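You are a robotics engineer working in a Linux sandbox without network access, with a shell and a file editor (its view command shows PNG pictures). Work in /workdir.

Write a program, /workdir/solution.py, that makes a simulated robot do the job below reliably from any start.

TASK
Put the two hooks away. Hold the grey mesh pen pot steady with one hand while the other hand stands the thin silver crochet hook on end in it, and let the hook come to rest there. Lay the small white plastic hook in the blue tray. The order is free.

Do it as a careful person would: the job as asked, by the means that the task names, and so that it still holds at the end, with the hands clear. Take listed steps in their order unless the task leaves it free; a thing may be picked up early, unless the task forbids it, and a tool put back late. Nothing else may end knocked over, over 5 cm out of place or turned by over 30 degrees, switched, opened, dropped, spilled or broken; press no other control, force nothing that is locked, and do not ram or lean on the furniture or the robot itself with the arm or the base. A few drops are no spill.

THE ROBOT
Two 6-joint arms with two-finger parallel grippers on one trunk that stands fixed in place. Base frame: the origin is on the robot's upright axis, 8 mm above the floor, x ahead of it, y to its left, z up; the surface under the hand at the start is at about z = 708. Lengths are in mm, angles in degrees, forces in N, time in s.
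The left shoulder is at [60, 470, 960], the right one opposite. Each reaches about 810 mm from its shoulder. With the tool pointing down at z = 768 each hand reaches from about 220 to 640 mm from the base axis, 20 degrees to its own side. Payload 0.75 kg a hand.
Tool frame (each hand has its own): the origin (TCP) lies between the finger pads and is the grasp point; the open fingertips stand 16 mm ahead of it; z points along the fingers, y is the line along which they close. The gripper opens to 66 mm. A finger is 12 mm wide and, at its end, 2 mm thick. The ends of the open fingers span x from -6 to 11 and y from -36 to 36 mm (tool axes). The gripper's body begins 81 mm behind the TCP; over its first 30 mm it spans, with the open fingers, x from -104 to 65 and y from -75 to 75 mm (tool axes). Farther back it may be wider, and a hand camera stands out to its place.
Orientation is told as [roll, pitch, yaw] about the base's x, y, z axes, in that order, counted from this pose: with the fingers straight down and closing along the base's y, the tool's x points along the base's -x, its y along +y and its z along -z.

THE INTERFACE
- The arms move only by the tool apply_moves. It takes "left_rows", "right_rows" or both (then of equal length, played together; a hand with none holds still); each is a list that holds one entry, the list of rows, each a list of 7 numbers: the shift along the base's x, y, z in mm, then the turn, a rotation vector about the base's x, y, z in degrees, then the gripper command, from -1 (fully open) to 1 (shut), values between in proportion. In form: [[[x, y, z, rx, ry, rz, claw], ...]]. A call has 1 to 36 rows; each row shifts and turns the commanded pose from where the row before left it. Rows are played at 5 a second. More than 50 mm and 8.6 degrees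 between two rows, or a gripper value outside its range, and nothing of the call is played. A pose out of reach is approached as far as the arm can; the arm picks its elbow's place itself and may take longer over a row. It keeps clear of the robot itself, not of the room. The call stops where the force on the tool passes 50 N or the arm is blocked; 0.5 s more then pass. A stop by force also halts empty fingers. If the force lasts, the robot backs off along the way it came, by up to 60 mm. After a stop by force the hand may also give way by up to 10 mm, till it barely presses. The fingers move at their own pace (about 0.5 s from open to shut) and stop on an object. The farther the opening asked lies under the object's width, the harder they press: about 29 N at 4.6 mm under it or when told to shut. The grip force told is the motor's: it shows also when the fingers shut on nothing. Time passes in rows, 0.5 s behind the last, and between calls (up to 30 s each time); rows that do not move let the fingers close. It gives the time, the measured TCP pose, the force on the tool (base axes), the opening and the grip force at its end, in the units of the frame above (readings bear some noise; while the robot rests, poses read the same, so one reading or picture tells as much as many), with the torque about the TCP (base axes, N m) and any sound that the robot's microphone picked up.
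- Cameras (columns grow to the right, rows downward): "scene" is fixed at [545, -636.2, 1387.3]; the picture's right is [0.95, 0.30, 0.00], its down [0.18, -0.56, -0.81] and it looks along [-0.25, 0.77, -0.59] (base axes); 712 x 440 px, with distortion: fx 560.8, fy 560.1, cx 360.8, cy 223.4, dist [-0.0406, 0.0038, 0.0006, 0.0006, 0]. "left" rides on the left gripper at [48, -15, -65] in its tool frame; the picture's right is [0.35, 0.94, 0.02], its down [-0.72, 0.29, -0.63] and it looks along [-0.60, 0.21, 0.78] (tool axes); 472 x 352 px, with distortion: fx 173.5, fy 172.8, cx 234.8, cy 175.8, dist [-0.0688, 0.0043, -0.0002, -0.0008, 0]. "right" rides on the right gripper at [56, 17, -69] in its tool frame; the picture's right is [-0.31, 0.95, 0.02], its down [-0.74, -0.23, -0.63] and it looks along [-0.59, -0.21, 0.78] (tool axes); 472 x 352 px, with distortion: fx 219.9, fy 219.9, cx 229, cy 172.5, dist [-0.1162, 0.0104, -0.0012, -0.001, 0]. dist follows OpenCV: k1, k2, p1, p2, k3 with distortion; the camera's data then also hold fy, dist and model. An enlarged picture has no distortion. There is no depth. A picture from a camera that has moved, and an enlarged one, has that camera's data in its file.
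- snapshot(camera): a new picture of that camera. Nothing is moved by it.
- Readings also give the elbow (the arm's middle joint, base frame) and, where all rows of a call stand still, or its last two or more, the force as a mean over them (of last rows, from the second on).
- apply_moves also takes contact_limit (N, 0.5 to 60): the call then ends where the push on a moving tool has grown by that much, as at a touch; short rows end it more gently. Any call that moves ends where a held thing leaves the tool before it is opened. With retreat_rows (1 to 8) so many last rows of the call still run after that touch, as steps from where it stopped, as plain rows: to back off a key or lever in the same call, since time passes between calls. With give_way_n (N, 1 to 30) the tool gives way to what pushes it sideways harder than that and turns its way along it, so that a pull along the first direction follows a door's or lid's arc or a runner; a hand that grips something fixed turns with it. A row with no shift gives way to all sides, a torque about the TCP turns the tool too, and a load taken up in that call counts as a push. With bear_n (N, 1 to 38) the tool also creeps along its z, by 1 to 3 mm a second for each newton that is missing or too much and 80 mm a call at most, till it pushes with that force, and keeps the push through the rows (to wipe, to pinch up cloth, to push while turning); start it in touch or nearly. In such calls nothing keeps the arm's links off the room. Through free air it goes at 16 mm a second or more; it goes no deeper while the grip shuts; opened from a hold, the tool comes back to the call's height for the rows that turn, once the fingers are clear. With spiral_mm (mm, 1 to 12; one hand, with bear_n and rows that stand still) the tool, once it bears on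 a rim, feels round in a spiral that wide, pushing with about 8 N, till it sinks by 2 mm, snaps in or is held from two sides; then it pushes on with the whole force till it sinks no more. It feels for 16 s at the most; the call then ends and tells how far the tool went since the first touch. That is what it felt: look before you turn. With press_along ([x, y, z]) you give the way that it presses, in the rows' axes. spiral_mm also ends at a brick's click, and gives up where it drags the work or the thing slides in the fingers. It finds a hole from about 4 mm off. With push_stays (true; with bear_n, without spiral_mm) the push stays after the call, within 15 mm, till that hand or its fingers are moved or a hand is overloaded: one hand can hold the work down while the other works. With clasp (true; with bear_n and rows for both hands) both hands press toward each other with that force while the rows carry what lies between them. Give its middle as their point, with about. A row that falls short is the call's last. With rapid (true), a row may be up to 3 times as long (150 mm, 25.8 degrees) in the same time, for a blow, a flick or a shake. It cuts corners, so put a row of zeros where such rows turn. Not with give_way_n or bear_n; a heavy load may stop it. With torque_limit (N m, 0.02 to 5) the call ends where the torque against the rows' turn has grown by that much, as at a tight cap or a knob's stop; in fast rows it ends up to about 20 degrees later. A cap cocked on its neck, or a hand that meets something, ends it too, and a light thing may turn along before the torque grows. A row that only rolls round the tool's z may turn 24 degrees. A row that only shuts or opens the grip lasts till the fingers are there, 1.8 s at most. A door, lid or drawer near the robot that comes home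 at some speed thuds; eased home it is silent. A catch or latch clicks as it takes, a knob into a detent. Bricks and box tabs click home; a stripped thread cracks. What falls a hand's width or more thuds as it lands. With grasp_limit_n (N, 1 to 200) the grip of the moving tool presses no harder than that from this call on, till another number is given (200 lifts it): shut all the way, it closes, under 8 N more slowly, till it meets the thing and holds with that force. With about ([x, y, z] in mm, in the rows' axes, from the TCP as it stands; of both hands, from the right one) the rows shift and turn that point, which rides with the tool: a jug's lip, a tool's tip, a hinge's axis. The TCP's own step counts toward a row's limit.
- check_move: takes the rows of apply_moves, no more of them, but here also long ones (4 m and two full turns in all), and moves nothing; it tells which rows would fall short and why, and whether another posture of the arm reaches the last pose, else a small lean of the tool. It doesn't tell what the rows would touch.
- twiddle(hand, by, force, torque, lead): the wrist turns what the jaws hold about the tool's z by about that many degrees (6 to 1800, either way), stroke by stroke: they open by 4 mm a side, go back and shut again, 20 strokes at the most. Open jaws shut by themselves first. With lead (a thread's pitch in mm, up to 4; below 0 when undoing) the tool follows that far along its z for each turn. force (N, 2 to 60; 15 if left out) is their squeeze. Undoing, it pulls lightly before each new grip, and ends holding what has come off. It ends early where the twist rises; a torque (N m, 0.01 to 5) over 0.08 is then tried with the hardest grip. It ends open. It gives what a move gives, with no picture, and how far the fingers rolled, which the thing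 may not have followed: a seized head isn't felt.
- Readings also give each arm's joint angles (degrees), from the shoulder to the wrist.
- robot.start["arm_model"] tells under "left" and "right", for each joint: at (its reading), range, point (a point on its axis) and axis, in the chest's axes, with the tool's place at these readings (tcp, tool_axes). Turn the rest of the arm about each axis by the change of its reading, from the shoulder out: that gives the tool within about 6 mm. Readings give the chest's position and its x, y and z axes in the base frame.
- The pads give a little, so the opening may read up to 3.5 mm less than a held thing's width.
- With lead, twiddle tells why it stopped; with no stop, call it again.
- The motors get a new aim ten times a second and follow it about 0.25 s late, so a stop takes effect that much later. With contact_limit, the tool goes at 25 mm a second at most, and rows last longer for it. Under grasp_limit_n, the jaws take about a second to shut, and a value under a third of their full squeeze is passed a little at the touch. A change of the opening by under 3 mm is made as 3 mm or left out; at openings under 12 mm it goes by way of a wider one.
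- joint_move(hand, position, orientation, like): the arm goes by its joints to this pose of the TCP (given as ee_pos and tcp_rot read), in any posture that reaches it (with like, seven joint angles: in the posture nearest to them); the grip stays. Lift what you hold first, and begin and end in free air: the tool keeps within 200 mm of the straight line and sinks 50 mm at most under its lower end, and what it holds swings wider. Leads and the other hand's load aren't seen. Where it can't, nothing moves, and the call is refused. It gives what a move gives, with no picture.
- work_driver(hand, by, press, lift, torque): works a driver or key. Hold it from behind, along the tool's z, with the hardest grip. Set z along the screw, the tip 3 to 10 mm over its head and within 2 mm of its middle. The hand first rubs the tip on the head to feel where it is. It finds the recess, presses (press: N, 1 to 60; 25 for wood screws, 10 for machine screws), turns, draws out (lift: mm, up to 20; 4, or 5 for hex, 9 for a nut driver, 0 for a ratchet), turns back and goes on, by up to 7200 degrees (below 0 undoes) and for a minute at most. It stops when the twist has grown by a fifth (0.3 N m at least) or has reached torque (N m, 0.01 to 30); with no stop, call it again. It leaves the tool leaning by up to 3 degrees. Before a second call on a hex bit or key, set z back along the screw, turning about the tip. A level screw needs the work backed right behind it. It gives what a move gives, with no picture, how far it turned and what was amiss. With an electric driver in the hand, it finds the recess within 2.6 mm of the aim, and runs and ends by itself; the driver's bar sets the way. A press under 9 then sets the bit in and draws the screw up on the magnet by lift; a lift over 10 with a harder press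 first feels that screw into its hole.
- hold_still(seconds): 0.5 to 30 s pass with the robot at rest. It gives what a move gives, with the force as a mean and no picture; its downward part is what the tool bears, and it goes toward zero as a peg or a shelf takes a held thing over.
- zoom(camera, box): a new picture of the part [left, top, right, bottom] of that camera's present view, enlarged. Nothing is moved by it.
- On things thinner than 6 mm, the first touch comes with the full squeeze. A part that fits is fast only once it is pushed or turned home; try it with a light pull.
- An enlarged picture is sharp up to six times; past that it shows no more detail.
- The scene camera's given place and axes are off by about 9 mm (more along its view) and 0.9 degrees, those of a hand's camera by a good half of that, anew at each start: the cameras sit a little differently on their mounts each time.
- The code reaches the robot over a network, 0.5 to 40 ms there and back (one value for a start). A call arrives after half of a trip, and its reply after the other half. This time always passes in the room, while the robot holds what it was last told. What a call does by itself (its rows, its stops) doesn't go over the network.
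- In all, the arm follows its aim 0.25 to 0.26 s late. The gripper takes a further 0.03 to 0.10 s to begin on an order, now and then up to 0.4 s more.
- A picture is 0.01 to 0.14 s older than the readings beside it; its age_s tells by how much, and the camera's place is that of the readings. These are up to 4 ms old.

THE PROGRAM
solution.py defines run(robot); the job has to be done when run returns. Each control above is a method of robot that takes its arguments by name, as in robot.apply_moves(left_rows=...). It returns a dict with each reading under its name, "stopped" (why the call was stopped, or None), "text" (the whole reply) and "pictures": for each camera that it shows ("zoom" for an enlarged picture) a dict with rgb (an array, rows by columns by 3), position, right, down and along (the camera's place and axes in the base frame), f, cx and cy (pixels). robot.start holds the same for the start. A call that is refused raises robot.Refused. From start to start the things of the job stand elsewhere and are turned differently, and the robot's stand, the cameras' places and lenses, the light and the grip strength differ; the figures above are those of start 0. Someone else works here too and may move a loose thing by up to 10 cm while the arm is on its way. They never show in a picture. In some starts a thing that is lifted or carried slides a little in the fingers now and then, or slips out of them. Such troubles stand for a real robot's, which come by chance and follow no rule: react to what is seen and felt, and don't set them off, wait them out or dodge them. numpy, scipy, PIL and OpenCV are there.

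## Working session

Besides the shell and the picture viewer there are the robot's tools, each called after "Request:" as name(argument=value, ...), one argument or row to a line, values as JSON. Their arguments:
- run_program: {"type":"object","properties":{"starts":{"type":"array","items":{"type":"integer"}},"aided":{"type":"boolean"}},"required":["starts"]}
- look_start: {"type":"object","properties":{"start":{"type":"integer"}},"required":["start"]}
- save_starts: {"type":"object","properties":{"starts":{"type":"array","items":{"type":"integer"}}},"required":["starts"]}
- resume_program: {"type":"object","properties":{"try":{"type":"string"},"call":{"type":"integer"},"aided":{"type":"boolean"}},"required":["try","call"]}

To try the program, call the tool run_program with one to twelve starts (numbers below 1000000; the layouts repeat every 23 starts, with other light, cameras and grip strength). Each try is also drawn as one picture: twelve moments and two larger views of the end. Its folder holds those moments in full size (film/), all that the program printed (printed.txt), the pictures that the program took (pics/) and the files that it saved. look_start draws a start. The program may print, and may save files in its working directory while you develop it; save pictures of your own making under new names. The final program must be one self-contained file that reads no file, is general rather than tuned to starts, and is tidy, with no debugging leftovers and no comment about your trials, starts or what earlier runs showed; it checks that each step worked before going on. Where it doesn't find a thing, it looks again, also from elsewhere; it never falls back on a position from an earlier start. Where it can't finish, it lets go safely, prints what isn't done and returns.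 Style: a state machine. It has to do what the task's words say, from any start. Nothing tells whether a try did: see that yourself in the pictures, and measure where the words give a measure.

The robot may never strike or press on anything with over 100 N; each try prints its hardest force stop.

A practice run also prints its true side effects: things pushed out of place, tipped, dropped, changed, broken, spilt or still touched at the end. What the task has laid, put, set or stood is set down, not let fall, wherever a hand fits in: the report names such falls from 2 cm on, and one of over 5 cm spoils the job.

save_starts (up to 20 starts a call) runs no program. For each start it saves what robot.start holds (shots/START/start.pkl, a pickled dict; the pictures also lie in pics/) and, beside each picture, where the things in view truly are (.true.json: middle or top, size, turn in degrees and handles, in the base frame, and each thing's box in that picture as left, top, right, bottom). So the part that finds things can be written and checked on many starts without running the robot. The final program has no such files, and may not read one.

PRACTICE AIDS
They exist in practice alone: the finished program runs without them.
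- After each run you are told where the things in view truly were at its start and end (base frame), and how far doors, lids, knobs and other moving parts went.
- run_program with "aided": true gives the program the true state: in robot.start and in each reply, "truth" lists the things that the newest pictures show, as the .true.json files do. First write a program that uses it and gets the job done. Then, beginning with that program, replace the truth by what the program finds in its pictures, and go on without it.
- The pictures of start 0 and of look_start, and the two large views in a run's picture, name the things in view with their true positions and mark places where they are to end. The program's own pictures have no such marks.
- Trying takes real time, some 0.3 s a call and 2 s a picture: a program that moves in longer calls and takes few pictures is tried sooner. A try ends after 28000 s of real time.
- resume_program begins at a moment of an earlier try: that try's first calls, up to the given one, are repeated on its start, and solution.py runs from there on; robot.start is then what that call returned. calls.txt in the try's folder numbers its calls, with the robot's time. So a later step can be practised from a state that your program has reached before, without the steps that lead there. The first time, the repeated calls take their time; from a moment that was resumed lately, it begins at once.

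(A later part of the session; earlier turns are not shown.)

```bash
cd /workdir/dev && ls src && cat src/85_scout.py
```

```text
10_base.py
20_view.py
25_edges.py
30_tray.py
40_things.py
50_room.py
60_arm.py
70_eyes.py
80_plans.py
85_scout.py
90_job.py
# --------------------------------------------------------------------------------------
# Keeping track of the things
# --------------------------------------------------------------------------------------

LIKELY, CONFIRMED, SURE = 0.33, 0.41, 0.5  # scores of a find
IN_POT = 0.4  # how much of the mesh's pattern the crochet hook has to hide
WORKSPACE = np.array([420.0, 100.0, 800.0])  # where to look as long as nothing has been seen


class Scout:
    """Looks for the things, from the scene camera and with both hands, and notes their places."""

    def __init__(self, eyes, room):
        self.eyes, self.arms, self.room = eyes, eyes.arms, room
        self.tray = None
        self.things = {}
        self.first = {}  # each thing as it was first seen for sure
        self.misses = []  # finds that a close look did not bear out
        self.postures = {side: [arm.q] for side, arm in self.arms.items()}
        room.fence_off(WORKSPACE[2] + TALLEST)

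    @property
    def middle(self):
        return self.tray.place if self.tray else WORKSPACE

    def work_area(self, step):
        places = places_round(self.middle, 490, step)
        return places[(places[:, 0] > 190) & (places[:, 0] < 720) & (reaches(places).min(0) < 760)]

    def note(self, thing):
        self.things[type(thing)] = thing
        self.room.put(thing)
        if self.first.setdefault(type(thing), thing).score < min(thing.score, SURE):
            self.first[type(thing)] = thing
        return thing

    def forget(self, kind):
        self.things.pop(kind, None)
        self.room.solids.pop(kind.NAME, None)

    def note_tray(self, tray):
        self.tray = tray
        self.room.lay_table(tray)

    def park(self, *arms):
        sight_lines = self.eyes.sight_lines(self.work_area(70))
        for arm in arms:
            arm.travel(parking_pose(arm, sight_lines, max(self.middle[2] + 200, 960)))
            if arm.claw > -1:
                arm.grip(FULL_GAP)

    def overlook(self, arm, target, steepness):
        """Bring a hand camera to a new place high above the target. Tells whether it got there."""
        used = self.postures[arm.side]
        try:
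            used.append(overlooking_pose(arm, target, used, steepness))
            arm.travel(used[-1])
        except NoWay:
            return False
        arm.rest()
        return True

    def nearest_first(self, thing):
        return sorted(self.arms.values(),
                      key=lambda arm: np.linalg.norm(thing.centre - SHOULDER[arm.side]))

    def outlooks(self, lost=()):
        """Cameras to search from, one after the other. The hands' are brought into place, first
        over where the lost things last were."""
        yield "scene"
        likely = ((self.nearest_first(thing)[0], thing.foot) for thing in lost)
        general = [(self.arms[side], self.middle + [-40, aside, 0])
                   for side, aside in (("left", 170), ("right", -170), ("left", 300), ("left", 0))]
        for arm, place in itertools.chain(likely, general):
            if self.overlook(arm, place, 53 * DEG):
                yield arm.side
                self.park(arm)

    def sight_tray(self, camera, margin):
        """Add a picture of the tray to the calibration. Tells whether the tray showed."""
        calibration = self.eyes.calibration
        view = self.eyes.zoom(camera, calibration.tray.hull_points(), margin)
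        tray, outline = spot_tray(view, calibration.tray, 130)
        if tray is not None:
            calibration.add(view, outline)
            self.note_tray(calibration.tray)
            doubt = 50 if len(calibration.sightings) == 1 else 0
            self.room.fence_off(self.middle[2] + TALLEST + doubt)
        return tray is not None

    def follow_tray(self, camera):
        """Look whether the tray is still at its place, or near. Tells whether it was seen."""
        view = self.eyes.zoom(camera, cube(self.tray.place, np.array([150, 150, 0])))
        tray = spot_tray(view, self.tray, 130)[0]
        if tray is not None:
            self.note_tray(tray)
        return tray is not None

    def find(self, kind, edges, places, stances):
        sizes = [self.things[Pot].size] if Pot in self.things else np.arange(82, 118, 4)
        return kind.search(edges, places, sizes, stances, grow=kind is Pot)

    def examine(self, camera, thing, reach):
        """The best find of the thing's kind near it, in an enlarged picture. One view can mistake
        how a thing lies, so the other camera's picture of it has a say as well."""
        spread = np.linalg.norm((thing.corners - thing.centre)[:, :2], axis=1).max() + reach + 12
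        ring = thing.centre + spread * Pot.AROUND
        half = UP * (thing.centre[2] - thing.bottom)
        edges = Edges(self.eyes.zoom(camera, np.vstack([ring - half, ring + half])))
        places = places_round(np.array([*thing.centre[:2], self.middle[2]]), reach)
        finds = self.find(type(thing), edges, places, len(thing.STANCES))
        if thing.view and thing.view.camera != camera and len(thing.STANCES) > 1:
            earlier = Edges(thing.view)
            finds.append(thing.fitted(edges, self.room.table))
            finds.sort(key=lambda find: -find.score - find.fitted(earlier, self.room.table).score)
        return finds[0] if finds else thing.moved(np.zeros(7))

    def trust(self, find):
        return find.score - 0.15 * sum(miss.NAME == find.NAME and find.distance(miss) < 20
                                       for miss in self.misses)

    def search(self, kinds):
        """Find these kinds of things on the table, from as many outlooks as it takes."""
        trust = dict.fromkeys(kinds, LIKELY)

        def consider(find):
            if self.trust(find) > trust[type(find)]:
                trust[type(find)] = self.trust(find)
                self.note(find)

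        tray_seen, known = False, [self.things[kind] for kind in kinds if kind in self.things]
        for camera in self.outlooks(thing for thing in known if trust[type(thing)] < SURE):
            tray_seen = tray_seen or self.follow_tray(camera)
            edges = None
            for kind in kinds:
                if trust[kind] < SURE and kind in self.things:
                    consider(self.examine(camera, self.things[kind], 15))
                for stances in sorted({1, len(kind.STANCES)}):
                    if trust[kind] < SURE:
                        edges = edges or Edges(self.eyes.panorama(camera, self.work_area(40)))
                        finds = self.find(kind, edges, self.work_area(3), stances)
                        for find in distinct(finds)[:3]:
                            consider(self.examine(camera, find, 6))
            if tray_seen and all(value >= SURE for value in trust.values()):
                if camera in self.arms:
                    self.park(self.arms[camera])
                break
        for kind in kinds:
            if trust[kind] <= LIKELY:
                self.forget(kind)

    def face(self, arm, thing, near, side=UP, leeway=(23 * DEG, 63 * DEG)):
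        """Bring the hand camera close over the thing, in a posture not far from near."""
        look = looking_poses(arm, thing.centre, near, side, leeway).best(f"to see the {thing.NAME}")
        arm.travel(arm.joints(look.tcp, look.axes))
        arm.rest()

    def confirm(self, arm, kind, near):
        thing = self.things[kind]
        self.face(arm, thing, near)
        find = self.examine(arm.side, thing, 24)
        if find.score < SURE:
            find = max(find, self.examine(arm.side, find, 6), key=lambda find: find.score)
        if find.score < CONFIRMED:
            self.misses.append(thing)
            raise Setback(f"the {kind.NAME} is not where it was seen")
        return self.note(find)

    def last_look(self, arm, kind):
        """The thing as the hand sees it from just above, where parts of it are out of sight.
        It has to show nearly as well as before, and at about the same place."""
        thing = self.things[kind]
        edges = Edges(self.eyes.zoom(arm.side, thing.corners, 8 * DEG))
        grounds = self.room.table + np.array([-3, 0, 3] if kind is Pot else [0])
        finds = [thing.fitted(edges, ground) for ground in grounds]
        for find in finds:
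            outline = find.local_outline(edges.view)
            seen = arm.sees(edges.view, find.placed(outline[0]))
            matches = find.match(edges, 0.7, outline)[0, seen]
            find.score = matches.sum() / max(len(matches), len(seen) / 4)
        find = max(finds, key=lambda find: find.score)
        if find.score < np.clip(0.7 * thing.score, CONFIRMED, SURE) or find.distance(thing) > 14:
            raise Setback(f"the {kind.NAME} is no longer under the hand")
        return self.note(find)

    def rod_in_pot(self, arm):
        """Whether the crochet hook stands in the pot. It shows only in front of the far wall's
        mesh, so the hand looks in from one side after the other."""
        pot = self.things[Pot]
        lean = bearing(self.things.get(CrochetHook, pot).centre - pot.centre)
        stands = any(self.look_into(arm, pot, UP + 0.6 * aside)
                     for aside in level(lean + np.array([180, 60, 300]) * DEG))
        self.park(arm)
        return stands

    def look_into(self, arm, pot, side):
        """Whether the crochet hook shows in the pot from this side."""
        try:
            self.face(arm, pot, arm.q, side, (0, 25 * DEG))
        except NoWay:
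            return False
        pot = self.examine(arm.side, pot, 15)
        rod = find_in_pot(pot)
        if pot.score < CONFIRMED or rod.score < IN_POT:
            return False
        self.note(rod)
        return True


def distinct(finds):
    """The finds that are nearly as good as the best and have no better one close by."""
    return [find for k, find in enumerate(finds) if find.score > finds[0].score - 0.15
            and all(find.distance(better) > 30 for better in finds[:k])]
```

```bash
cd /workdir/dev && ls ../runs | tail -8 && grep -n -i "pot" ../runs/050_start137/out.txt | head -80
```

```text
049_start2004
049_start275903
049_start60
049_start91
050_start114
050_start137
050_start160
050_start91
17:[58] examine scene 6 -> <pen pot [626.1 266.  866.9] yaw0 up[0. 0. 1.] s104.3 sc0.77 err [ 0.1 -3.   0.9]> 
22:[62] search Pot,WhiteHook,CrochetHook -> None 
39:[94] examine scene 15 -> <pen pot [625.9 265.9 867. ] yaw0 up[0. 0. 1.] s104.6 sc0.76 err [-0.1 -3.1  1. ]> 
42:[96] search Pot,WhiteHook,CrochetHook -> None 
44:[96] choose -> State.FETCH_POT =========== t=158.1
45:[96] best to grasp the pen pot -> <pose [639.2 302.4 919.9] z[ 0.3 -0.1 -0.9] gap28 cost0.1> 
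46:[96] best to see the pen pot -> <pose [ 600.3  256.4 1009.1] z[ 0.2 -0.3 -0.9] gap66 cost1.9> 
47:[99] examine left 24 -> <pen pot [624.9 266.2 865.9] yaw0 up[0. 0. 1.] s102.2 sc0.78 err [-1.1 -2.8 -0.1]> 
48:[99] confirm left Pot -> <pen pot [624.9 266.2 865.9] yaw0 up[0. 0. 1.] s102.2 sc0.78 err [-1.1 -2.8 -0.1]> 
49:[99] best to grasp the pen pot -> <pose [637.9 301.9 917.5] z[ 0.3 -0.1 -0.9] gap28 cost0.1> 
50:[103] last_look left Pot -> <pen pot [624.2 269.3 862.9] yaw0 up[0. 0. 1.] s102.2 sc0.72 err [-1.8  0.3 -3.1]> 
51:[108] reach_for left Pot  45 -> <pose [637.2 305.  914.5] z[ 0.3 -0.1 -0.9] gap28 cost0.1> q[-15.9  37.8  56.4   0.4  65.8  -1.1]
54:[139] fetch_pot -> State.SURVEY =========== t=208.3
56:[144] examine scene 15 -> <pen pot [475.9  75.9 865.9] yaw0 up[-0. -0.  1.] s102.2 sc0.00 err [ 0.9  2.9 -0.1]> 
57:[152] examine scene 6 -> <pen pot [676.7 348.8 857.5] yaw0 up[0. 0. 1.] s85.6 sc0.36 err [201.7 275.8  -8.5]> 
58:[153] examine scene 6 -> <pen pot [523.8 338.6 867.4] yaw0 up[0. 0. 1.] s105.6 sc0.29 err [ 48.8 265.6   1.4]> 
59:[154] examine scene 6 -> <pen pot [556.2 421.7 864.3] yaw0 up[0. 0. 1.] s99.3 sc0.23 err [ 81.2 348.7  -1.7]> 
70:[167] examine left 15 -> <pen pot [676.4 344.5 857.1] yaw0 up[0. 0. 1.] s84.8 sc0.26 err [201.4 271.5  -8.9]> 
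71:[173] examine left 6 -> <pen pot [491.3  70.2 859. ] yaw0 up[0. 0. 1.] s88.4 sc0.45 err [16.3 -2.8 -7. ]> 
72:[174] examine left 6 -> <pen pot [445.  108.7 853.7] yaw0 up[0. 0. 1.] s77.9 sc0.43 err [-30.   35.7 -12.3]> 
73:[175] examine left 6 -> <pen pot [550.7  24.  857.9] yaw0 up[0. 0. 1.] s86.4 sc0.30 err [ 75.7 -49.   -8.1]> 
84:[189] examine left 15 -> <pen pot [491.2  64.9 859.3] yaw0 up[0. 0. 1.] s89.0 sc0.12 err [16.2 -8.1 -6.7]> 
85:[200] examine left 6 -> <pen pot [335.6 295.7 856.2] yaw0 up[0. 0. 1.] s83.0 sc0.43 err [-139.4  222.7   -9.8]> 
86:[201] examine left 6 -> <pen pot [524.4 405.2 862.6] yaw0 up[0. 0. 1.] s95.8 sc0.32 err [ 49.4 332.2  -3.4]> 
87:[202] examine left 6 -> <pen pot [708.9 355.6 860.4] yaw0 up[0. 0. 1.] s91.4 sc0.32 err [233.9 282.6  -5.6]> 
98:[216] examine left 15 -> <pen pot [491.3  70.2 859. ] yaw0 up[0. 0. 1.] s88.4 sc0.00 err [16.3 -2.8 -7. ]> 
99:[222] examine left 6 -> <pen pot [512.  939.8 859. ] yaw0 up[0. 0. 1.] s88.5 sc0.20 err [ 37.  866.8  -7. ]> 
100:[223] examine left 6 -> <pen pot [719.7 749.5 858.8] yaw0 up[0. 0. 1.] s88.0 sc0.27 err [244.7 676.5  -7.2]> 
101:[224] examine left 6 -> <pen pot [679.  503.2 860.1] yaw0 up[0. 0. 1.] s90.8 sc0.21 err [204.  430.2  -5.9]> 
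112:[238] examine left 15 -> <pen pot [491.3  70.2 859. ] yaw0 up[0. 0. 1.] s88.4 sc0.00 err [16.3 -2.8 -7. ]> 
113:[244] examine left 6 -> <pen pot [657.9 900.4 856.2] yaw0 up[0. 0. 1.] s83.0 sc0.26 err [182.9 827.4  -9.8]> 
114:[245] examine left 6 -> <pen pot [708.3 378.3 857.2] yaw0 up[0. 0. 1.] s84.9 sc0.25 err [233.3 305.3  -8.8]> 
115:[246] examine left 6 -> <pen pot [475.7 429.4 861.8] yaw0 up[0. 0. 1.] s94.0 sc0.27 err [  0.7 356.4  -4.2]> 
125:[259] examine right 15 -> <pen pot [480.6  81.3 860.6] yaw0 up[0. 0. 1.] s91.7 sc0.50 err [ 5.6  8.3 -5.4]> 
153:[321] search Pot,WhiteHook,CrochetHook -> None 
155:[321] choose -> State.HOLD_POT =========== t=548.5
160:[325] !! hold_pot -> Setback the crochet hook is not where it was seen
163:[329] examine scene 15 -> <pen pot [473.1  73.8 864.7] yaw0 up[0. 0. 1.] s99.9 sc0.39 err [-1.9  0.8 -1.3]> 
164:[337] examine scene 6 -> <pen pot [667.6 338.  864.2] yaw0 up[0. 0. 1.] s98.8 sc0.29 err [192.6 265.   -1.8]> 
165:[338] examine scene 6 -> <pen pot [523.  340.  864.9] yaw0 up[0. 0. 1.] s100.3 sc0.30 err [ 48.  267.   -1.1]> 
166:[339] examine scene 6 -> <pen pot [290.4 463.6 866. ] yaw0 up[0. 0. 1.] s102.4 sc0.30 err [-184.6  390.6   -0. ]> 
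173:[348] examine left 15 -> <pen pot [476.1  73.  865.3] yaw0 up[0. 0. 1.] s101.1 sc0.52 err [ 1.1 -0.  -0.7]> 
188:[437] search Pot,WhiteHook,CrochetHook -> None 
190:[437] choose -> State.HOLD_POT =========== t=689.6
191:[437] best to grasp the pen pot -> <pose [485.6  36.8 921. ] z[ 0.6  0.2 -0.8] gap28 cost2.2> 
192:[437] best to see the pen pot -> <pose [ 448.3   28.4 1018.7] z[ 0.2  0.5 -0.9] gap66 cost2.1> 
193:[440] examine right 24 -> <pen pot [475.5  72.1 866.5] yaw0 up[0. 0. 1.] s103.4 sc0.71 err [ 0.5 -0.9  0.5]> 
194:[440] confirm right Pot -> <pen pot [475.5  72.1 866.5] yaw0 up[0. 0. 1.] s103.4 sc0.71 err [ 0.5 -0.9  0.5]> 
195:[440] best to grasp the pen pot -> <pose [485.3  35.1 923.3] z[ 0.6  0.2 -0.8] gap28 cost2.1> 
196:[443] last_look right Pot -> <pen pot [477.4  72.1 863.5] yaw0 up[0. 0. 1.] s103.4 sc0.71 err [ 2.4 -0.9 -2.5]> 
197:[445] reach_for right Pot  35 -> <pose [487.1  35.1 920.3] z[ 0.6  0.2 -0.8] gap28 cost2.1> q[ 57.6  48.7  44.6 -30.5  58.9  52. ]
199:[447] hold_pot -> State.PICK_CROCHET_HOOK =========== t=706.4
211:[467] best to stand the crochet hook in the pot -> <pose [498.4 115.  936.5] z[-0.3 -0.9 -0.1] gap34 cost1.4> 
212:[473] peek above rod err [ 3.2 -0.9 -3.6] [944.0, 1077.0] pot [476.0, 71.0, 866.0] 74.0 0 gap 4.1
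214:[492] stand_crochet_hook -> State.RELEASE_POT =========== t=760.3
215:[498] release_pot -> State.SURVEY =========== t=772.0
217:[503] examine scene 15 -> <pen pot [477.4  72.1 863.5] yaw0 up[0. 0. 1.] s103.4 sc0.00 err [ 1.4  1.1 -2.5]> 
218:[511] examine scene 6 -> <pen pot [674.9 340.8 867.6] yaw0 up[0. 0. 1.] s105.6 sc0.30 err [198.9 269.8   1.6]> 
219:[512] examine scene 6 -> <pen pot [523.  339.8 867.5] yaw0 up[0. 0. 1.] s105.4 sc0.26 err [ 47.  268.8   1.5]> 
220:[513] examine scene 6 -> <pen pot [278.5 342.7 866. ] yaw0 up[0. 0. 1.] s102.5 sc0.24 err [-197.5  271.7    0. ]> 
222:[517] examine left 15 -> <pen pot [471.6  72.3 865.8] yaw0 up[0. 0. 1.] s102.0 sc0.65 err [-4.4  1.3 -0.2]> 
223:[518] search Pot,WhiteHook -> None 
224:[518] best to see the pen pot -> <pose [ 440.6   43.5 1004.1] z[ 0.1 -0.1 -1. ] gap66 cost5.9> 
225:[521] examine left 15 -> <pen pot [473.8  66.9 865.7] yaw0 up[0. 0. 1.] s101.9 sc0.72 err [-2.2 -4.1 -0.3]> 
226:[521] in_pot left <crochet hook [476.4  86.3 877.5] yaw73 up[0.9 0.  0.4] s101.9 sc0.69 err [ -6.6 -12.7  -3.5]>
227:[522] rod_in_pot left -> True 
229:[522] choose -> State.RETURN_POT =========== t=797.5
230:[522] best to grasp the pen pot -> <pose [441.8  95.8 912.5] z[ 0.4  0.4 -0.9] gap28 cost1.1> 
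231:[522] best to see the pen pot -> <pose [ 449.2  114.1 1002.4] z[ 0. -0. -1.] gap66 cost2.2> 
232:[525] examine left 24 -> <pen pot [477.2  74.  865.7] yaw0 up[0. 0. 1.] s102.0 sc0.68 err [ 1.2  3.  -0.3]> 
233:[525] confirm left Pot -> <pen pot [477.2  74.  865.7] yaw0 up[0. 0. 1.] s102.0 sc0.68 err [ 1.2  3.  -0.3]> 
234:[525] best to grasp the pen pot -> <pose [454.1 104.2 914.3] z[ 0.3  0.2 -0.9] gap28 cost1.9> 
235:[528] last_look left Pot -> <pen pot [477.9  73.5 865.7] yaw0 up[0. 0. 1.] s102.0 sc0.69 err [ 1.9  2.5 -0.3]> 
236:[531] reach_for left Pot  45 -> <pose [454.7 103.7 914.3] z[ 0.3  0.2 -0.9] gap28 cost1.9> q[-50.1  34.8  62.1  19.9  79.8  96.9]
239:[551] return_pot -> State.SURVEY =========== t=836.0
241:[556] examine scene 15 -> <pen pot [626.5 264.3 867. ] yaw0 up[0. 0. 1.] s104.4 sc0.75 err [-0.5 -3.7  1. ]> 
243:[557] search Pot,WhiteHook -> None 
244:[557] best to see the pen pot -> <pose [ 609.3  313.4 1002. ] z[ 0.2 -0.  -1. ] gap66 cost10.5> 
245:[560] examine left 15 -> <pen pot [629.  271.8 866.3] yaw0 up[0. 0. 1.] s103.1 sc0.64 err [2.  3.8 0.3]> 
246:[560] in_pot left <crochet hook [619.2 252.9 878.4] yaw-146 up[0.9 0.  0.4] s103.1 sc0.63 err [ -7.8 -12.1   7.4]>
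```

```bash
cd /workdir/dev && ls ../runs/050_start137/pics | head -100 | tr '\n' ' '; echo; sed -n 54,130p ../runs/050_start137/out.txt | cut -c1-170
```

```text
000_left.json 000_left.png 000_right.json 000_right.png 000_scene.json 000_scene.png 004_scene.json 004_scene.png 005_zoom.json 005_zoom.png 009_right.json 009_right.png 010_zoom.json 010_zoom.png 014_right.json 014_right.png 015_zoom.json 015_zoom.png 019_right.json 019_right.png 020_zoom.json 020_zoom.png 024_right.json 024_right.png 025_zoom.json 025_zoom.png 028_right.json 028_right.png 029_zoom.json 029_zoom.png 035_left.json 035_left.png 036_zoom.json 036_zoom.png 041_left.json 041_left.png 042_zoom.json 042_zoom.png 046_left.json 046_left.png 047_zoom.json 047_zoom.png 051_left.json 051_left.png 052_zoom.json 052_zoom.png 056_left.json 056_left.png 057_zoom.json 057_zoom.png 060_zoom.json 060_zoom.png 062_zoom.json 062_zoom.png 063_scene.json 063_scene.png 064_zoom.json 064_zoom.png 065_zoom.json 065_zoom.png 066_zoom.json 066_zoom.png 067_zoom.json 067_zoom.png 068_zoom.json 068_zoom.png 069_zoom.json 069_zoom.png 070_zoom.json 070_zoom.png 071_zoom.json 071_zoom.png 073_zoom.json 073_zoom.png 074_zoom.json 074_zoom.png 076_zoom.json 076_zoom.png 079_zoom.json 079_zoom.png 083_zoom.json 083_zoom.png 093_zoom.json 093_zoom.png 112_zoom.json 112_zoom.png 113_zoom.json 113_zoom.png 114_zoom.json 114_zoom.png 115_zoom.json 115_zoom.png 119_zoom.json 119_zoom.png 123_zoom.json 123_zoom.png 167_zoom.json 167_zoom.png 168_zoom.json 168_zoom.png 
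[139] fetch_pot -> State.SURVEY =========== t=208.3
[143] follow_tray scene -> True [540.8 414.5 814.8] L128.3 err [-0.2 -1.5  0.7]
[144] examine scene 15 -> <pen pot [475.9  75.9 865.9] yaw0 up[-0. -0.  1.] s102.2 sc0.00 err [ 0.9  2.9 -0.1]> 
[152] examine scene 6 -> <pen pot [676.7 348.8 857.5] yaw0 up[0. 0. 1.] s85.6 sc0.36 err [201.7 275.8  -8.5]> 
[153] examine scene 6 -> <pen pot [523.8 338.6 867.4] yaw0 up[0. 0. 1.] s105.6 sc0.29 err [ 48.8 265.6   1.4]> 
[154] examine scene 6 -> <pen pot [556.2 421.7 864.3] yaw0 up[0. 0. 1.] s99.3 sc0.23 err [ 81.2 348.7  -1.7]> 
[155] examine scene 15 -> <white hook [543.1 416.4 827.6] yaw-153 up[0. 0. 1.] s85.6 sc0.39 err [ 1.1  3.4 -6.4]> 
[156] examine scene 6 -> <white hook [413.8 201.5 827.6] yaw87 up[0. 0. 1.] s85.6 sc0.26 err [-128.2 -211.5   -6.4]> 
[157] examine scene 6 -> <white hook [718.1 327.7 827.6] yaw85 up[0. 0. 1.] s85.6 sc0.34 err [176.1 -85.3  -6.4]> 
[158] examine scene 6 -> <white hook [543.2 416.4 827.6] yaw-152 up[0. 0. 1.] s85.6 sc0.38 err [ 1.2  3.4 -6.4]> 
[159] examine scene 6 -> <white hook [414.  208.3 827.6] yaw86 up[0. 0. 1.] s85.6 sc0.29 err [-128.  -204.7   -6.4]> 
[160] examine scene 6 -> <white hook [605.5 571.9 822.6] yaw96 up[-0.3  0.  -1. ] s85.6 sc0.23 err [ 63.5 158.9 -11.4]> 
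[161] examine scene 6 -> <white hook [589.4 598.5 822.6] yaw92 up[-0.3  0.  -1. ] s85.6 sc0.20 err [ 47.4 185.5 -11.4]> 
[162] examine scene 15 -> <crochet hook [395.6 578.1 816.8] yaw-64 up[0. 0. 1.] s85.6 sc0.35 err [-7.4  5.1 -0.2]> 
[163] examine scene 6 -> <crochet hook [599.4 588.7 816.8] yaw-81 up[0. 0. 1.] s85.6 sc0.33 err [196.4  15.7  -0.2]> 
[164] examine scene 6 -> <crochet hook [399.7 570.9 816.8] yaw-64 up[0. 0. 1.] s85.6 sc0.31 err [-3.3 -2.1 -0.2]> 
[167] examine left 15 -> <pen pot [676.4 344.5 857.1] yaw0 up[0. 0. 1.] s84.8 sc0.26 err [201.4 271.5  -8.9]> 
[173] examine left 6 -> <pen pot [491.3  70.2 859. ] yaw0 up[0. 0. 1.] s88.4 sc0.45 err [16.3 -2.8 -7. ]> 
[174] examine left 6 -> <pen pot [445.  108.7 853.7] yaw0 up[0. 0. 1.] s77.9 sc0.43 err [-30.   35.7 -12.3]> 
[175] examine left 6 -> <pen pot [550.7  24.  857.9] yaw0 up[0. 0. 1.] s86.4 sc0.30 err [ 75.7 -49.   -8.1]> 
[176] examine left 15 -> <white hook [542.8 412.7 828. ] yaw-153 up[0. 0. 1.] s88.4 sc0.37 err [ 0.8 -0.3 -6. ]> 
[177] examine left 6 -> <white hook [426.1 208.9 828. ] yaw85 up[0. 0. 1.] s88.4 sc0.27 err [-115.9 -204.1   -6. ]> 
[178] examine left 6 -> <white hook [713.4 331.3 828. ] yaw-174 up[0. 0. 1.] s88.4 sc0.21 err [171.4 -81.7  -6. ]> 
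[179] examine left 6 -> <white hook [417.6 174.1 828. ] yaw-114 up[0. 0. 1.] s88.4 sc0.20 err [-124.4 -238.9   -6. ]> 
[180] examine left 6 -> <white hook [420.4 258.2 834.9] yaw-132 up[-1.  0.  0.] s88.4 sc0.10 err [-121.6 -154.8    0.9]> 
[181] examine left 6 -> <white hook [422.  198.2 834.9] yaw158 up[-1.  0.  0.] s88.4 sc0.39 err [-120.  -214.8    0.9]> 
[182] examine left 15 -> <crochet hook [395.6 578.1 816.8] yaw-64 up[0. 0. 1.] s85.6 sc0.00 err [-7.4  5.1 -0.2]> 
[183] examine left 6 -> <crochet hook [416.1 178.2 816.9] yaw90 up[0. 0. 1.] s88.4 sc0.26 err [  13.1 -394.8   -0.1]> 
[184] examine left 6 -> <crochet hook [612.  140.  816.9] yaw-130 up[0. 0. 1.] s88.4 sc0.18 err [ 209.  -433.    -0.1]> 
[185] examine left 6 -> <crochet hook [424.4 246.9 816.9] yaw-95 up[0. 0. 1.] s88.4 sc0.25 err [  21.4 -326.1   -0.1]> 
[189] examine left 15 -> <pen pot [491.2  64.9 859.3] yaw0 up[0. 0. 1.] s89.0 sc0.12 err [16.2 -8.1 -6.7]> 
[200] examine left 6 -> <pen pot [335.6 295.7 856.2] yaw0 up[0. 0. 1.] s83.0 sc0.43 err [-139.4  222.7   -9.8]> 
[201] examine left 6 -> <pen pot [524.4 405.2 862.6] yaw0 up[0. 0. 1.] s95.8 sc0.32 err [ 49.4 332.2  -3.4]> 
[202] examine left 6 -> <pen pot [708.9 355.6 860.4] yaw0 up[0. 0. 1.] s91.4 sc0.32 err [233.9 282.6  -5.6]> 
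[203] examine left 15 -> <white hook [534.4 411.3 827.6] yaw-152 up[0. 0. 1.] s85.6 sc0.39 err [-7.6 -1.7 -6.4]> 
[204] examine left 6 -> <white hook [523.6 406.  834.9] yaw-151 up[-1.  0.  0.] s88.4 sc0.46 err [-18.4  -7.    0.9]> 
[205] examine left 6 -> <white hook [421.8 536.2 822.9] yaw121 up[-0.3  0.  -1. ] s88.4 sc0.30 err [-120.2  123.2  -11.1]> 
[206] examine left 6 -> <white hook [428.1 220.2 828. ] yaw-95 up[0. 0. 1.] s88.4 sc0.21 err [-113.9 -192.8   -6. ]> 
[207] examine left 6 -> <white hook [535.1 412.  834.9] yaw30 up[-1.  0.  0.] s88.4 sc0.43 err [-6.9 -1.   0.9]> 
[208] examine left 6 -> <white hook [405.6 563.9 834.9] yaw-70 up[1. 0. 0.] s88.4 sc0.33 err [-136.4  150.9    0.9]> 
[209] examine left 15 -> <crochet hook [406.1 562.5 816.9] yaw-63 up[0. 0. 1.] s88.4 sc0.44 err [  3.1 -10.5  -0.1]> 
[210] examine left 6 -> <crochet hook [605.3 594.9 816.9] yaw97 up[0. 0. 1.] s88.4 sc0.30 err [202.3  21.9  -0.1]> 
[211] examine left 6 -> <crochet hook [690.6 481.8 816.9] yaw-172 up[0. 0. 1.] s88.4 sc0.22 err [287.6 -91.2  -0.1]> 
[212] examine left 6 -> <crochet hook [478.4 410.4 816.9] yaw-80 up[0. 0. 1.] s88.4 sc0.12 err [  75.4 -162.6   -0.1]> 
[216] examine left 15 -> <pen pot [491.3  70.2 859. ] yaw0 up[0. 0. 1.] s88.4 sc0.00 err [16.3 -2.8 -7. ]> 
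[222] examine left 6 -> <pen pot [512.  939.8 859. ] yaw0 up[0. 0. 1.] s88.5 sc0.20 err [ 37.  866.8  -7. ]> 
[223] examine left 6 -> <pen pot [719.7 749.5 858.8] yaw0 up[0. 0. 1.] s88.0 sc0.27 err [244.7 676.5  -7.2]> 
[224] examine left 6 -> <pen pot [679.  503.2 860.1] yaw0 up[0. 0. 1.] s90.8 sc0.21 err [204.  430.2  -5.9]> 
[225] examine left 15 -> <white hook [544.9 415.6 828. ] yaw26 up[0. 0. 1.] s88.4 sc0.33 err [ 2.9  2.6 -6. ]> 
[226] examine left 6 -> <white hook [287.4 754.  828. ] yaw97 up[0. 0. 1.] s88.4 sc0.15 err [-254.6  341.    -6. ]> 
[227] examine left 6 -> <white hook [278.6 824.  828. ] yaw98 up[0. 0. 1.] s88.4 sc0.30 err [-263.4  411.    -6. ]> 
[228] examine left 6 -> <white hook [360.3 866.4 834.9] yaw82 up[-1.  0.  0.] s88.4 sc0.19 err [-181.7  453.4    0.9]> 
[229] examine left 6 -> <white hook [285.4 768.8 828. ] yaw97 up[0. 0. 1.] s88.4 sc0.21 err [-256.6  355.8   -6. ]> 
[230] examine left 6 -> <white hook [277.7 830.3 828. ] yaw-83 up[0. 0. 1.] s88.4 sc0.34 err [-264.3  417.3   -6. ]> 
[231] examine left 15 -> <crochet hook [403.3 567.6 816.9] yaw117 up[0. 0. 1.] s88.4 sc0.33 err [ 0.3 -5.4 -0.1]> 
[232] examine left 6 -> <crochet hook [402.7 567.5 816.9] yaw121 up[0. 0. 1.] s88.4 sc0.36 err [-0.3 -5.5 -0.1]> 
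[233] examine left 6 -> <crochet hook [674.  480.  816.9] yaw-172 up[0. 0. 1.] s88.4 sc0.34 err [271.  -93.   -0.1]> 
[234] examine left 6 -> <crochet hook [693.4 483.6 816.9] yaw-175 up[0. 0. 1.] s88.4 sc0.31 err [290.4 -89.4  -0.1]> 
[238] examine left 15 -> <pen pot [491.3  70.2 859. ] yaw0 up[0. 0. 1.] s88.4 sc0.00 err [16.3 -2.8 -7. ]> 
[244] examine left 6 -> <pen pot [657.9 900.4 856.2] yaw0 up[0. 0. 1.] s83.0 sc0.26 err [182.9 827.4  -9.8]> 
[245] examine left 6 -> <pen pot [708.3 378.3 857.2] yaw0 up[0. 0. 1.] s84.9 sc0.25 err [233.3 305.3  -8.8]> 
[246] examine left 6 -> <pen pot [475.7 429.4 861.8] yaw0 up[0. 0. 1.] s94.0 sc0.27 err [  0.7 356.4  -4.2]> 
[247] examine left 15 -> <white hook [535.3 411.1 828. ] yaw33 up[0. 0. 1.] s88.4 sc0.20 err [-6.7 -1.9 -6. ]> 
[248] examine left 6 -> <white hook [278.8 811.1 828. ] yaw97 up[0. 0. 1.] s88.4 sc0.26 err [-263.2  398.1   -6. ]> 
[249] examine left 6 -> <white hook [691.2 472.2 828. ] yaw6 up[0. 0. 1.] s88.4 sc0.25 err [149.2  59.2  -6. ]> 
[250] examine left 6 -> <white hook [669.2 319.2 828. ] yaw-25 up[0. 0. 1.] s88.4 sc0.36 err [127.2 -93.8  -6. ]> 
[251] examine left 6 -> <white hook [339.5 546.8 834.9] yaw-87 up[-1.  0.  0.] s88.4 sc0.37 err [-202.5  133.8    0.9]> 
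[252] examine left 6 -> <white hook [278.2 817.5 822.9] yaw-83 up[-0.3  0.  -1. ] s88.4 sc0.21 err [-263.8  404.5  -11.1]> 
[253] examine left 15 -> <crochet hook [405.1 566.7 816.9] yaw117 up[0. 0. 1.] s88.4 sc0.37 err [ 2.1 -6.3 -0.1]> 
[254] examine left 6 -> <crochet hook [405.9 560.7 816.9] yaw-61 up[0. 0. 1.] s88.4 sc0.35 err [  2.9 -12.3  -0.1]> 
[255] examine left 6 -> <crochet hook [691.  356.3 816.9] yaw104 up[0. 0. 1.] s88.4 sc0.13 err [ 288.  -216.7   -0.1]> 
[259] examine right 15 -> <pen pot [480.6  81.3 860.6] yaw0 up[0. 0. 1.] s91.7 sc0.50 err [ 5.6  8.3 -5.4]> 
[260] examine right 15 -> <white hook [535.  409.  828.5] yaw36 up[0. 0. 1.] s91.7 sc0.09 err [-7.  -4.  -5.5]> 
[275] examine right 6 -> <white hook [425.4 202.6 828.5] yaw-95 up[0. 0. 1.] s91.7 sc0.30 err [-116.6 -210.4   -5.5]> 
[276] examine right 6 -> <white hook [542.1 415.6 828.5] yaw-152 up[0. 0. 1.] s91.7 sc0.23 err [ 0.1  2.6 -5.5]> 
[277] examine right 6 -> <white hook [422.9 196.5 823.2] yaw81 up[-0.3  0.  -1. ] s91.7 sc0.27 err [-119.1 -216.5  -10.8]> 
[278] examine right 6 -> <white hook [542.4 415.6 828.5] yaw-152 up[0. 0. 1.] s91.7 sc0.24 err [ 0.4  2.6 -5.5]> 
```

```bash
cd /workdir/dev && cat src/40_things.py
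```

```text
# --------------------------------------------------------------------------------------
# The pot and the hooks, found by the edges of their known shapes
# --------------------------------------------------------------------------------------

class Thing:
    """A thing of known shape, which is given about its own middle in shares of its size."""
    STANCES = [np.eye(3)]  # the ways it can lie, the usual one first
    YAWS = [0.0]
    CLUTTER_COST = 0.0

    def __init__(self, centre, axes, size):
        self.centre, self.axes, self.size = centre, axes, size
        self.view, self.score = None, 0.0  # the picture that it was found in, and how well

    @classmethod
    def resting(cls, place, axes, size):
        return cls(place - UP * size * (cls.CORNERS @ axes[2]).min(), axes, size)

    def placed(self, local):
        return self.centre + self.size * np.asarray(local) @ self.axes.T

    def within(self, origin, axes):
        """The same thing, told in the frame with this origin and these axes."""
        return type(self)((self.centre - origin) @ axes, axes.T @ self.axes, self.size)

    def carried(self, grasp, tcp, axes):
        """Where the thing is when the tool that took it in this grasp has this pose."""
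        held = self.within(grasp.tcp, grasp.axes)
        return type(self)(tcp + axes @ held.centre, axes @ held.axes, self.size)

    def balls(self):
        return np.column_stack([self.placed(self.BALLS[:, :3]), self.BALLS[:, 3] * self.size])

    @property
    def corners(self):
        return self.placed(self.CORNERS)

    @property
    def bottom(self):
        return self.corners[:, 2].min()

    @property
    def foot(self):
        return np.append(self.centre[:2], self.bottom)

    def distance(self, other):
        return np.linalg.norm((self.centre - other.centre)[:2])

    def local_outline(self, view):
        return self.outline_from((view.position - self.centre) @ self.axes / self.size)

    def match(self, edges, tolerance, outline=None, shifts=np.zeros((1, 3))):
        points, directions = outline or self.local_outline(edges.view)
        return edges.match(self.placed(points), directions @ self.axes.T, tolerance, shifts)

    def halo(self, view, spacing, margin=9.0):
        """Points that the view shows just outside of the thing."""
        across = np.linalg.svd((view.position - self.centre)[None])[2][1:]
        out = level(np.linspace(0, 2 * np.pi, 13))[:, :2] @ across
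        ring = self.corners[(out @ self.corners.T).argmax(1)] + margin * out
        return points_on(zip(ring, ring[1:]), spacing)[0]

    def rate(self, edges):
        """How well the picture shows this shape: pale, with edges of all its directions, and
        standing by itself."""
        outline = self.local_outline(edges.view)
        matches = np.maximum(self.match(edges, 0.7, outline)[0], 0)
        kinds = np.abs(outline[1]).argmax(1)
        weakest = min(matches[kinds == k].mean() for k in np.unique(kinds))
        pale = sample(edges.pale, edges.view.project(self.placed(outline[0]))).mean()
        clutter = edges.clutter(self.halo(edges.view, 3.0))[0]
        unusual = len(self.STANCES) > 1 and self.axes[2, 2] < 0.9
        return (0.65 * matches.mean() + 0.35 * weakest - 0.06 * unusual
                - self.CLUTTER_COST * (np.sqrt(clutter) + 1 - pale))

    def moved(self, change):
        """The thing shifted (3 values), turned (3) and grown (1)."""
        return type(self)(self.centre + change[:3], rotation(change[3:6]) @ self.axes,
                          self.size * (1 + change[6]))

    def fitted(self, edges, ground, grow=False):
        """The thing, on a ground of this height, moved onto its edges in the picture."""
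        ways = np.diag([2, 2, 2, 3 * DEG, 3 * DEG, 3 * DEG, 0.03])
        ways[6, 2] = 0.03 * (self.centre[2] - self.bottom)
        ways = ways[[True, True, False, False, False, len(self.YAWS) > 1, grow]]
        thing = self.moved(np.eye(7)[2] * (ground - self.bottom))
        near = places_round(np.zeros(3), 11, 1.0)
        thing.centre += near[thing.match(edges, 1.0, shifts=near).mean(1).argmax()]
        for tolerance in (1.4, 0.8):
            outline = thing.local_outline(edges.view)
            best = climb(lambda v: thing.moved(v @ ways).match(edges, tolerance, outline).mean(),
                         np.zeros(len(ways)), tolerance / 2)
            thing = thing.moved(best @ ways)
        thing.score, thing.view = thing.rate(edges), edges.view
        return thing

    @classmethod
    def search(cls, edges, places, sizes, stances=1, grow=True):
        """The likeliest finds at these places on the table, the best first."""
        view = edges.view
        places = places[view.shows(view.project(places))]
        tiles = np.unique(places[:, :2] // 100, axis=0, return_inverse=True)[1]
        finds = []
        for tile in np.unique(tiles):
            here = places[tiles == tile]
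            shifts = here - here.mean(0)
            for stance, yaw, size in itertools.product(cls.STANCES[:stances], cls.YAWS, sizes):
                thing = cls.resting(here.mean(0), turn("z", yaw) @ stance, size)
                scores = (thing.match(edges, 2.0, shifts=shifts).mean(1)
                          - 2 * cls.CLUTTER_COST * edges.clutter(thing.halo(view, 12.0), shifts))
                thing.centre, thing.score = thing.centre + shifts[scores.argmax()], scores.max()
                finds.append(thing)
        likely = []
        for thing in sorted(finds, key=lambda find: -find.score):
            if sum(thing.distance(other) < 25 for other in likely) < 4 + stances:
                likely.append(thing)
            if len(likely) > 16 + 2 * stances:
                break
        return sorted((thing.fitted(edges, places[0, 2], grow) for thing in likely),
                      key=lambda find: -find.score)


class Pot(Thing):
    """Its size is its height. The hooks come in the same size."""
    NAME = "pen pot"
    RADIUS, WALL, BASE, BORE = 0.41, 0.393, 0.405, 0.38  # radii of rim, mesh, base and inside
    RIM = np.array([0.017, 0.017, 0.034])  # half the width and height of the rim's ring
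    FLOOR = 0.04
    AROUND = level(np.arange(0, 360, 10) * DEG)
    CORNERS = np.vstack([AROUND * RADIUS - UP / 2, AROUND * RADIUS + UP / 2])
    BALLS = np.column_stack([CORNERS[::4] * 0.85, np.full(18, 0.08)])

    def outline_from(self, eye):
        tangent = np.cross(UP, self.AROUND)
        rim = self.AROUND * (self.RADIUS - self.RIM[0]) + UP * 0.48
        aside = unit(np.cross(tangent, eye - rim)) * self.RIM
        front = self.AROUND @ eye > self.RADIUS
        skirt = self.AROUND * self.BORE - UP * 0.41
        passing = skirt + (eye - skirt) * 0.91 / (eye[2] + 0.41)
        inside = np.linalg.norm(passing[:, :2], axis=1) < self.BORE - 0.01
        parts = [(rim + aside, tangent), (rim - aside, tangent), (skirt[inside], tangent[inside]),
                 (self.AROUND[front] * self.BASE - UP / 2, tangent[front])]
        if np.hypot(*eye[:2]) > 1.5 * self.RADIUS:
            half = np.arccos(self.RADIUS / np.hypot(*eye[:2]))
            flanks = level(bearing(eye) + np.array([-half, half])) * self.WALL
            parts.append(points_on(zip(flanks - 0.4 * UP, flanks + 0.4 * UP), 0.1))
        return tuple(map(np.vstack, zip(*parts)))

    @property
    def mouth(self):
        return self.placed(UP / 2)


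class CrochetHook(Thing):
    """A rod along x with a flat thumb rest; the head is at the end of greater x."""
    NAME = "crochet hook"
    HALF, RADIUS = 0.626, 0.024
    REST_FROM, REST_TO, REST_HALF_WIDTH = -0.225, 0.04, 0.044
    CORNERS = cube(0, np.array([HALF, RADIUS, RADIUS]))
    BALLS = np.array([(x, 0, 0, 0.03) for x in np.linspace(-0.61, 0.61, 9)])
    YAWS = np.arange(0, 360, 5) * DEG
    CLUTTER_COST = 0.5

    def outline_from(self, eye):
        along, wide = np.eye(3)[0], np.eye(3)[1] * self.REST_HALF_WIDTH
        aside = unit(np.cross(along, eye)) * self.RADIUS
        rest = np.outer([self.REST_FROM, self.REST_TO], along)
        top = rest + UP * self.RADIUS * np.sign(eye[2])
        lines = [(end - wide, end + wide) for end in top] * 2
        for side in (-1, 1):
            lines += [top + side * wide, (side * aside - along * self.HALF, side * aside + rest[0]),
                      (side * aside + along * self.HALF, side * aside + rest[1])]
            lines += [(side * along * self.HALF - aside, side * along * self.HALF + aside)] * 3
        return points_on(lines, 0.06)


class WhiteHook(Thing):
    """A bracket: a base plate along x with a tall plate at one end and a short one at the other."""
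    NAME = "white hook"
    HALF = np.array([0.228, 0.079, 0.15])
    PLATE, SHORT = 0.038, 0.18
    YAWS = np.arange(0, 360, 12) * DEG
    CLUTTER_COST = 0.25
    STANCES = [np.eye(3), *turn("x", np.array([90, -90]) * DEG),
               *turn("y", np.array([90, -90, 164]) * DEG)]
    CORNERS = cube(0, HALF) - np.outer([0, 0, 0, 0, 0, 1, 0, 1], UP) * (2 * HALF[2] - SHORT)
    BALLS = np.array([(x, 0, z, 0.09) for x in (-0.16, 0, 0.16) for z in (-0.07, 0.07)])

    def outline_from(self, eye):
        (x, y, z), t = self.HALF, self.PLATE
        lip = self.SHORT - z
        profile = np.array([(-x, y, -z), (x, y, -z), (x, y, lip), (x - t, y, lip),
                            (x - t, y, t - z), (t - x, y, t - z), (t - x, y, z), (-x, y, z)])
        back = profile * [1, -1, 1]
        points, directions = points_on([*zip(profile, np.roll(profile, 1, 0)), *zip(profile, back),
                                        *zip(back, np.roll(back, 1, 0))], 0.06)
        toward = unit(eye - points) + 1e-9
        seen = np.ones(len(points), bool)
        for low, high in ((0, 4), (0, 6), (1, 3)):
            reach = (np.stack([back[low], profile[high]])[:, None] - points) / toward
            seen &= reach.max(0).min(1) - np.maximum(reach.min(0).max(1), 0) < 1e-3
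        return points[seen], directions[seen]

    def pinches(self):
        """Where it can be pinched from above as it lies: place, heading and width."""
        (x, y, z), t = self.HALF, self.PLATE
        tall, base, short = self.placed([(t / 2 - x, 0, 0), (0, 0, t / 2 - z),
                                         (x - t / 2, 0, self.SHORT / 2 - z)])
        rise = self.axes[2]
        if abs(rise[1]) > 0.7:
            ways = [(base, 2, t), (tall, 0, t)]
        else:
            ways = [(max(tall, base, short, key=lambda plate: plate[2]), 1, 2 * y)]
            ways += [(tall, 0, t)] if rise[2] > 0.7 else []
        return [(plate, bearing(self.axes[:, k]) + np.pi / 2, width * self.size)
                for plate, k, width in ways]


def find_in_pot(pot):
    """The crochet hook, leaning in the pot, that best hides the mesh in the pot's picture."""
    feet = places_round(pot.placed(UP * (Pot.FLOOR - 0.5)), 0.36 * pot.size, 8)
    k, toward = choices(range(len(feet)), np.arange(0, 360, 2) * DEG)
    ways = unit(pot.placed(UP / 2 + level(toward) * (Pot.BORE - CrochetHook.RADIUS)) - feet[k])
    points = feet[k] + ways * np.linspace(0.45, 1.15, 24)[:, None, None] * pot.size
    rays = unit(pot.view.position - points)
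    passing = points + rays * (pot.mouth - points)[..., 2:] / rays[..., 2:]
    seen = np.linalg.norm(passing - pot.mouth, axis=-1) < Pot.RADIUS * pot.size + 1
    across = np.cross(rays, ways)
    on, *beside = [(roughness(pot.view, points + unit(across) * aside * pot.size, ways)
                    * np.linalg.norm(across, axis=-1) * seen).sum(0) for aside in (0, -0.06, 0.06)]
    scores = (np.minimum(*beside) - on) / (np.minimum(*beside) + on + 0.15)
    foot, way = feet[k[scores.argmax()]], ways[scores.argmax()]
    rod = CrochetHook(foot + way * CrochetHook.HALF * pot.size,
                      turn("z", bearing(way)) @ turn("y", -np.arcsin(way[2])), pot.size)
    rod.score = scores.max()
    return rod
```

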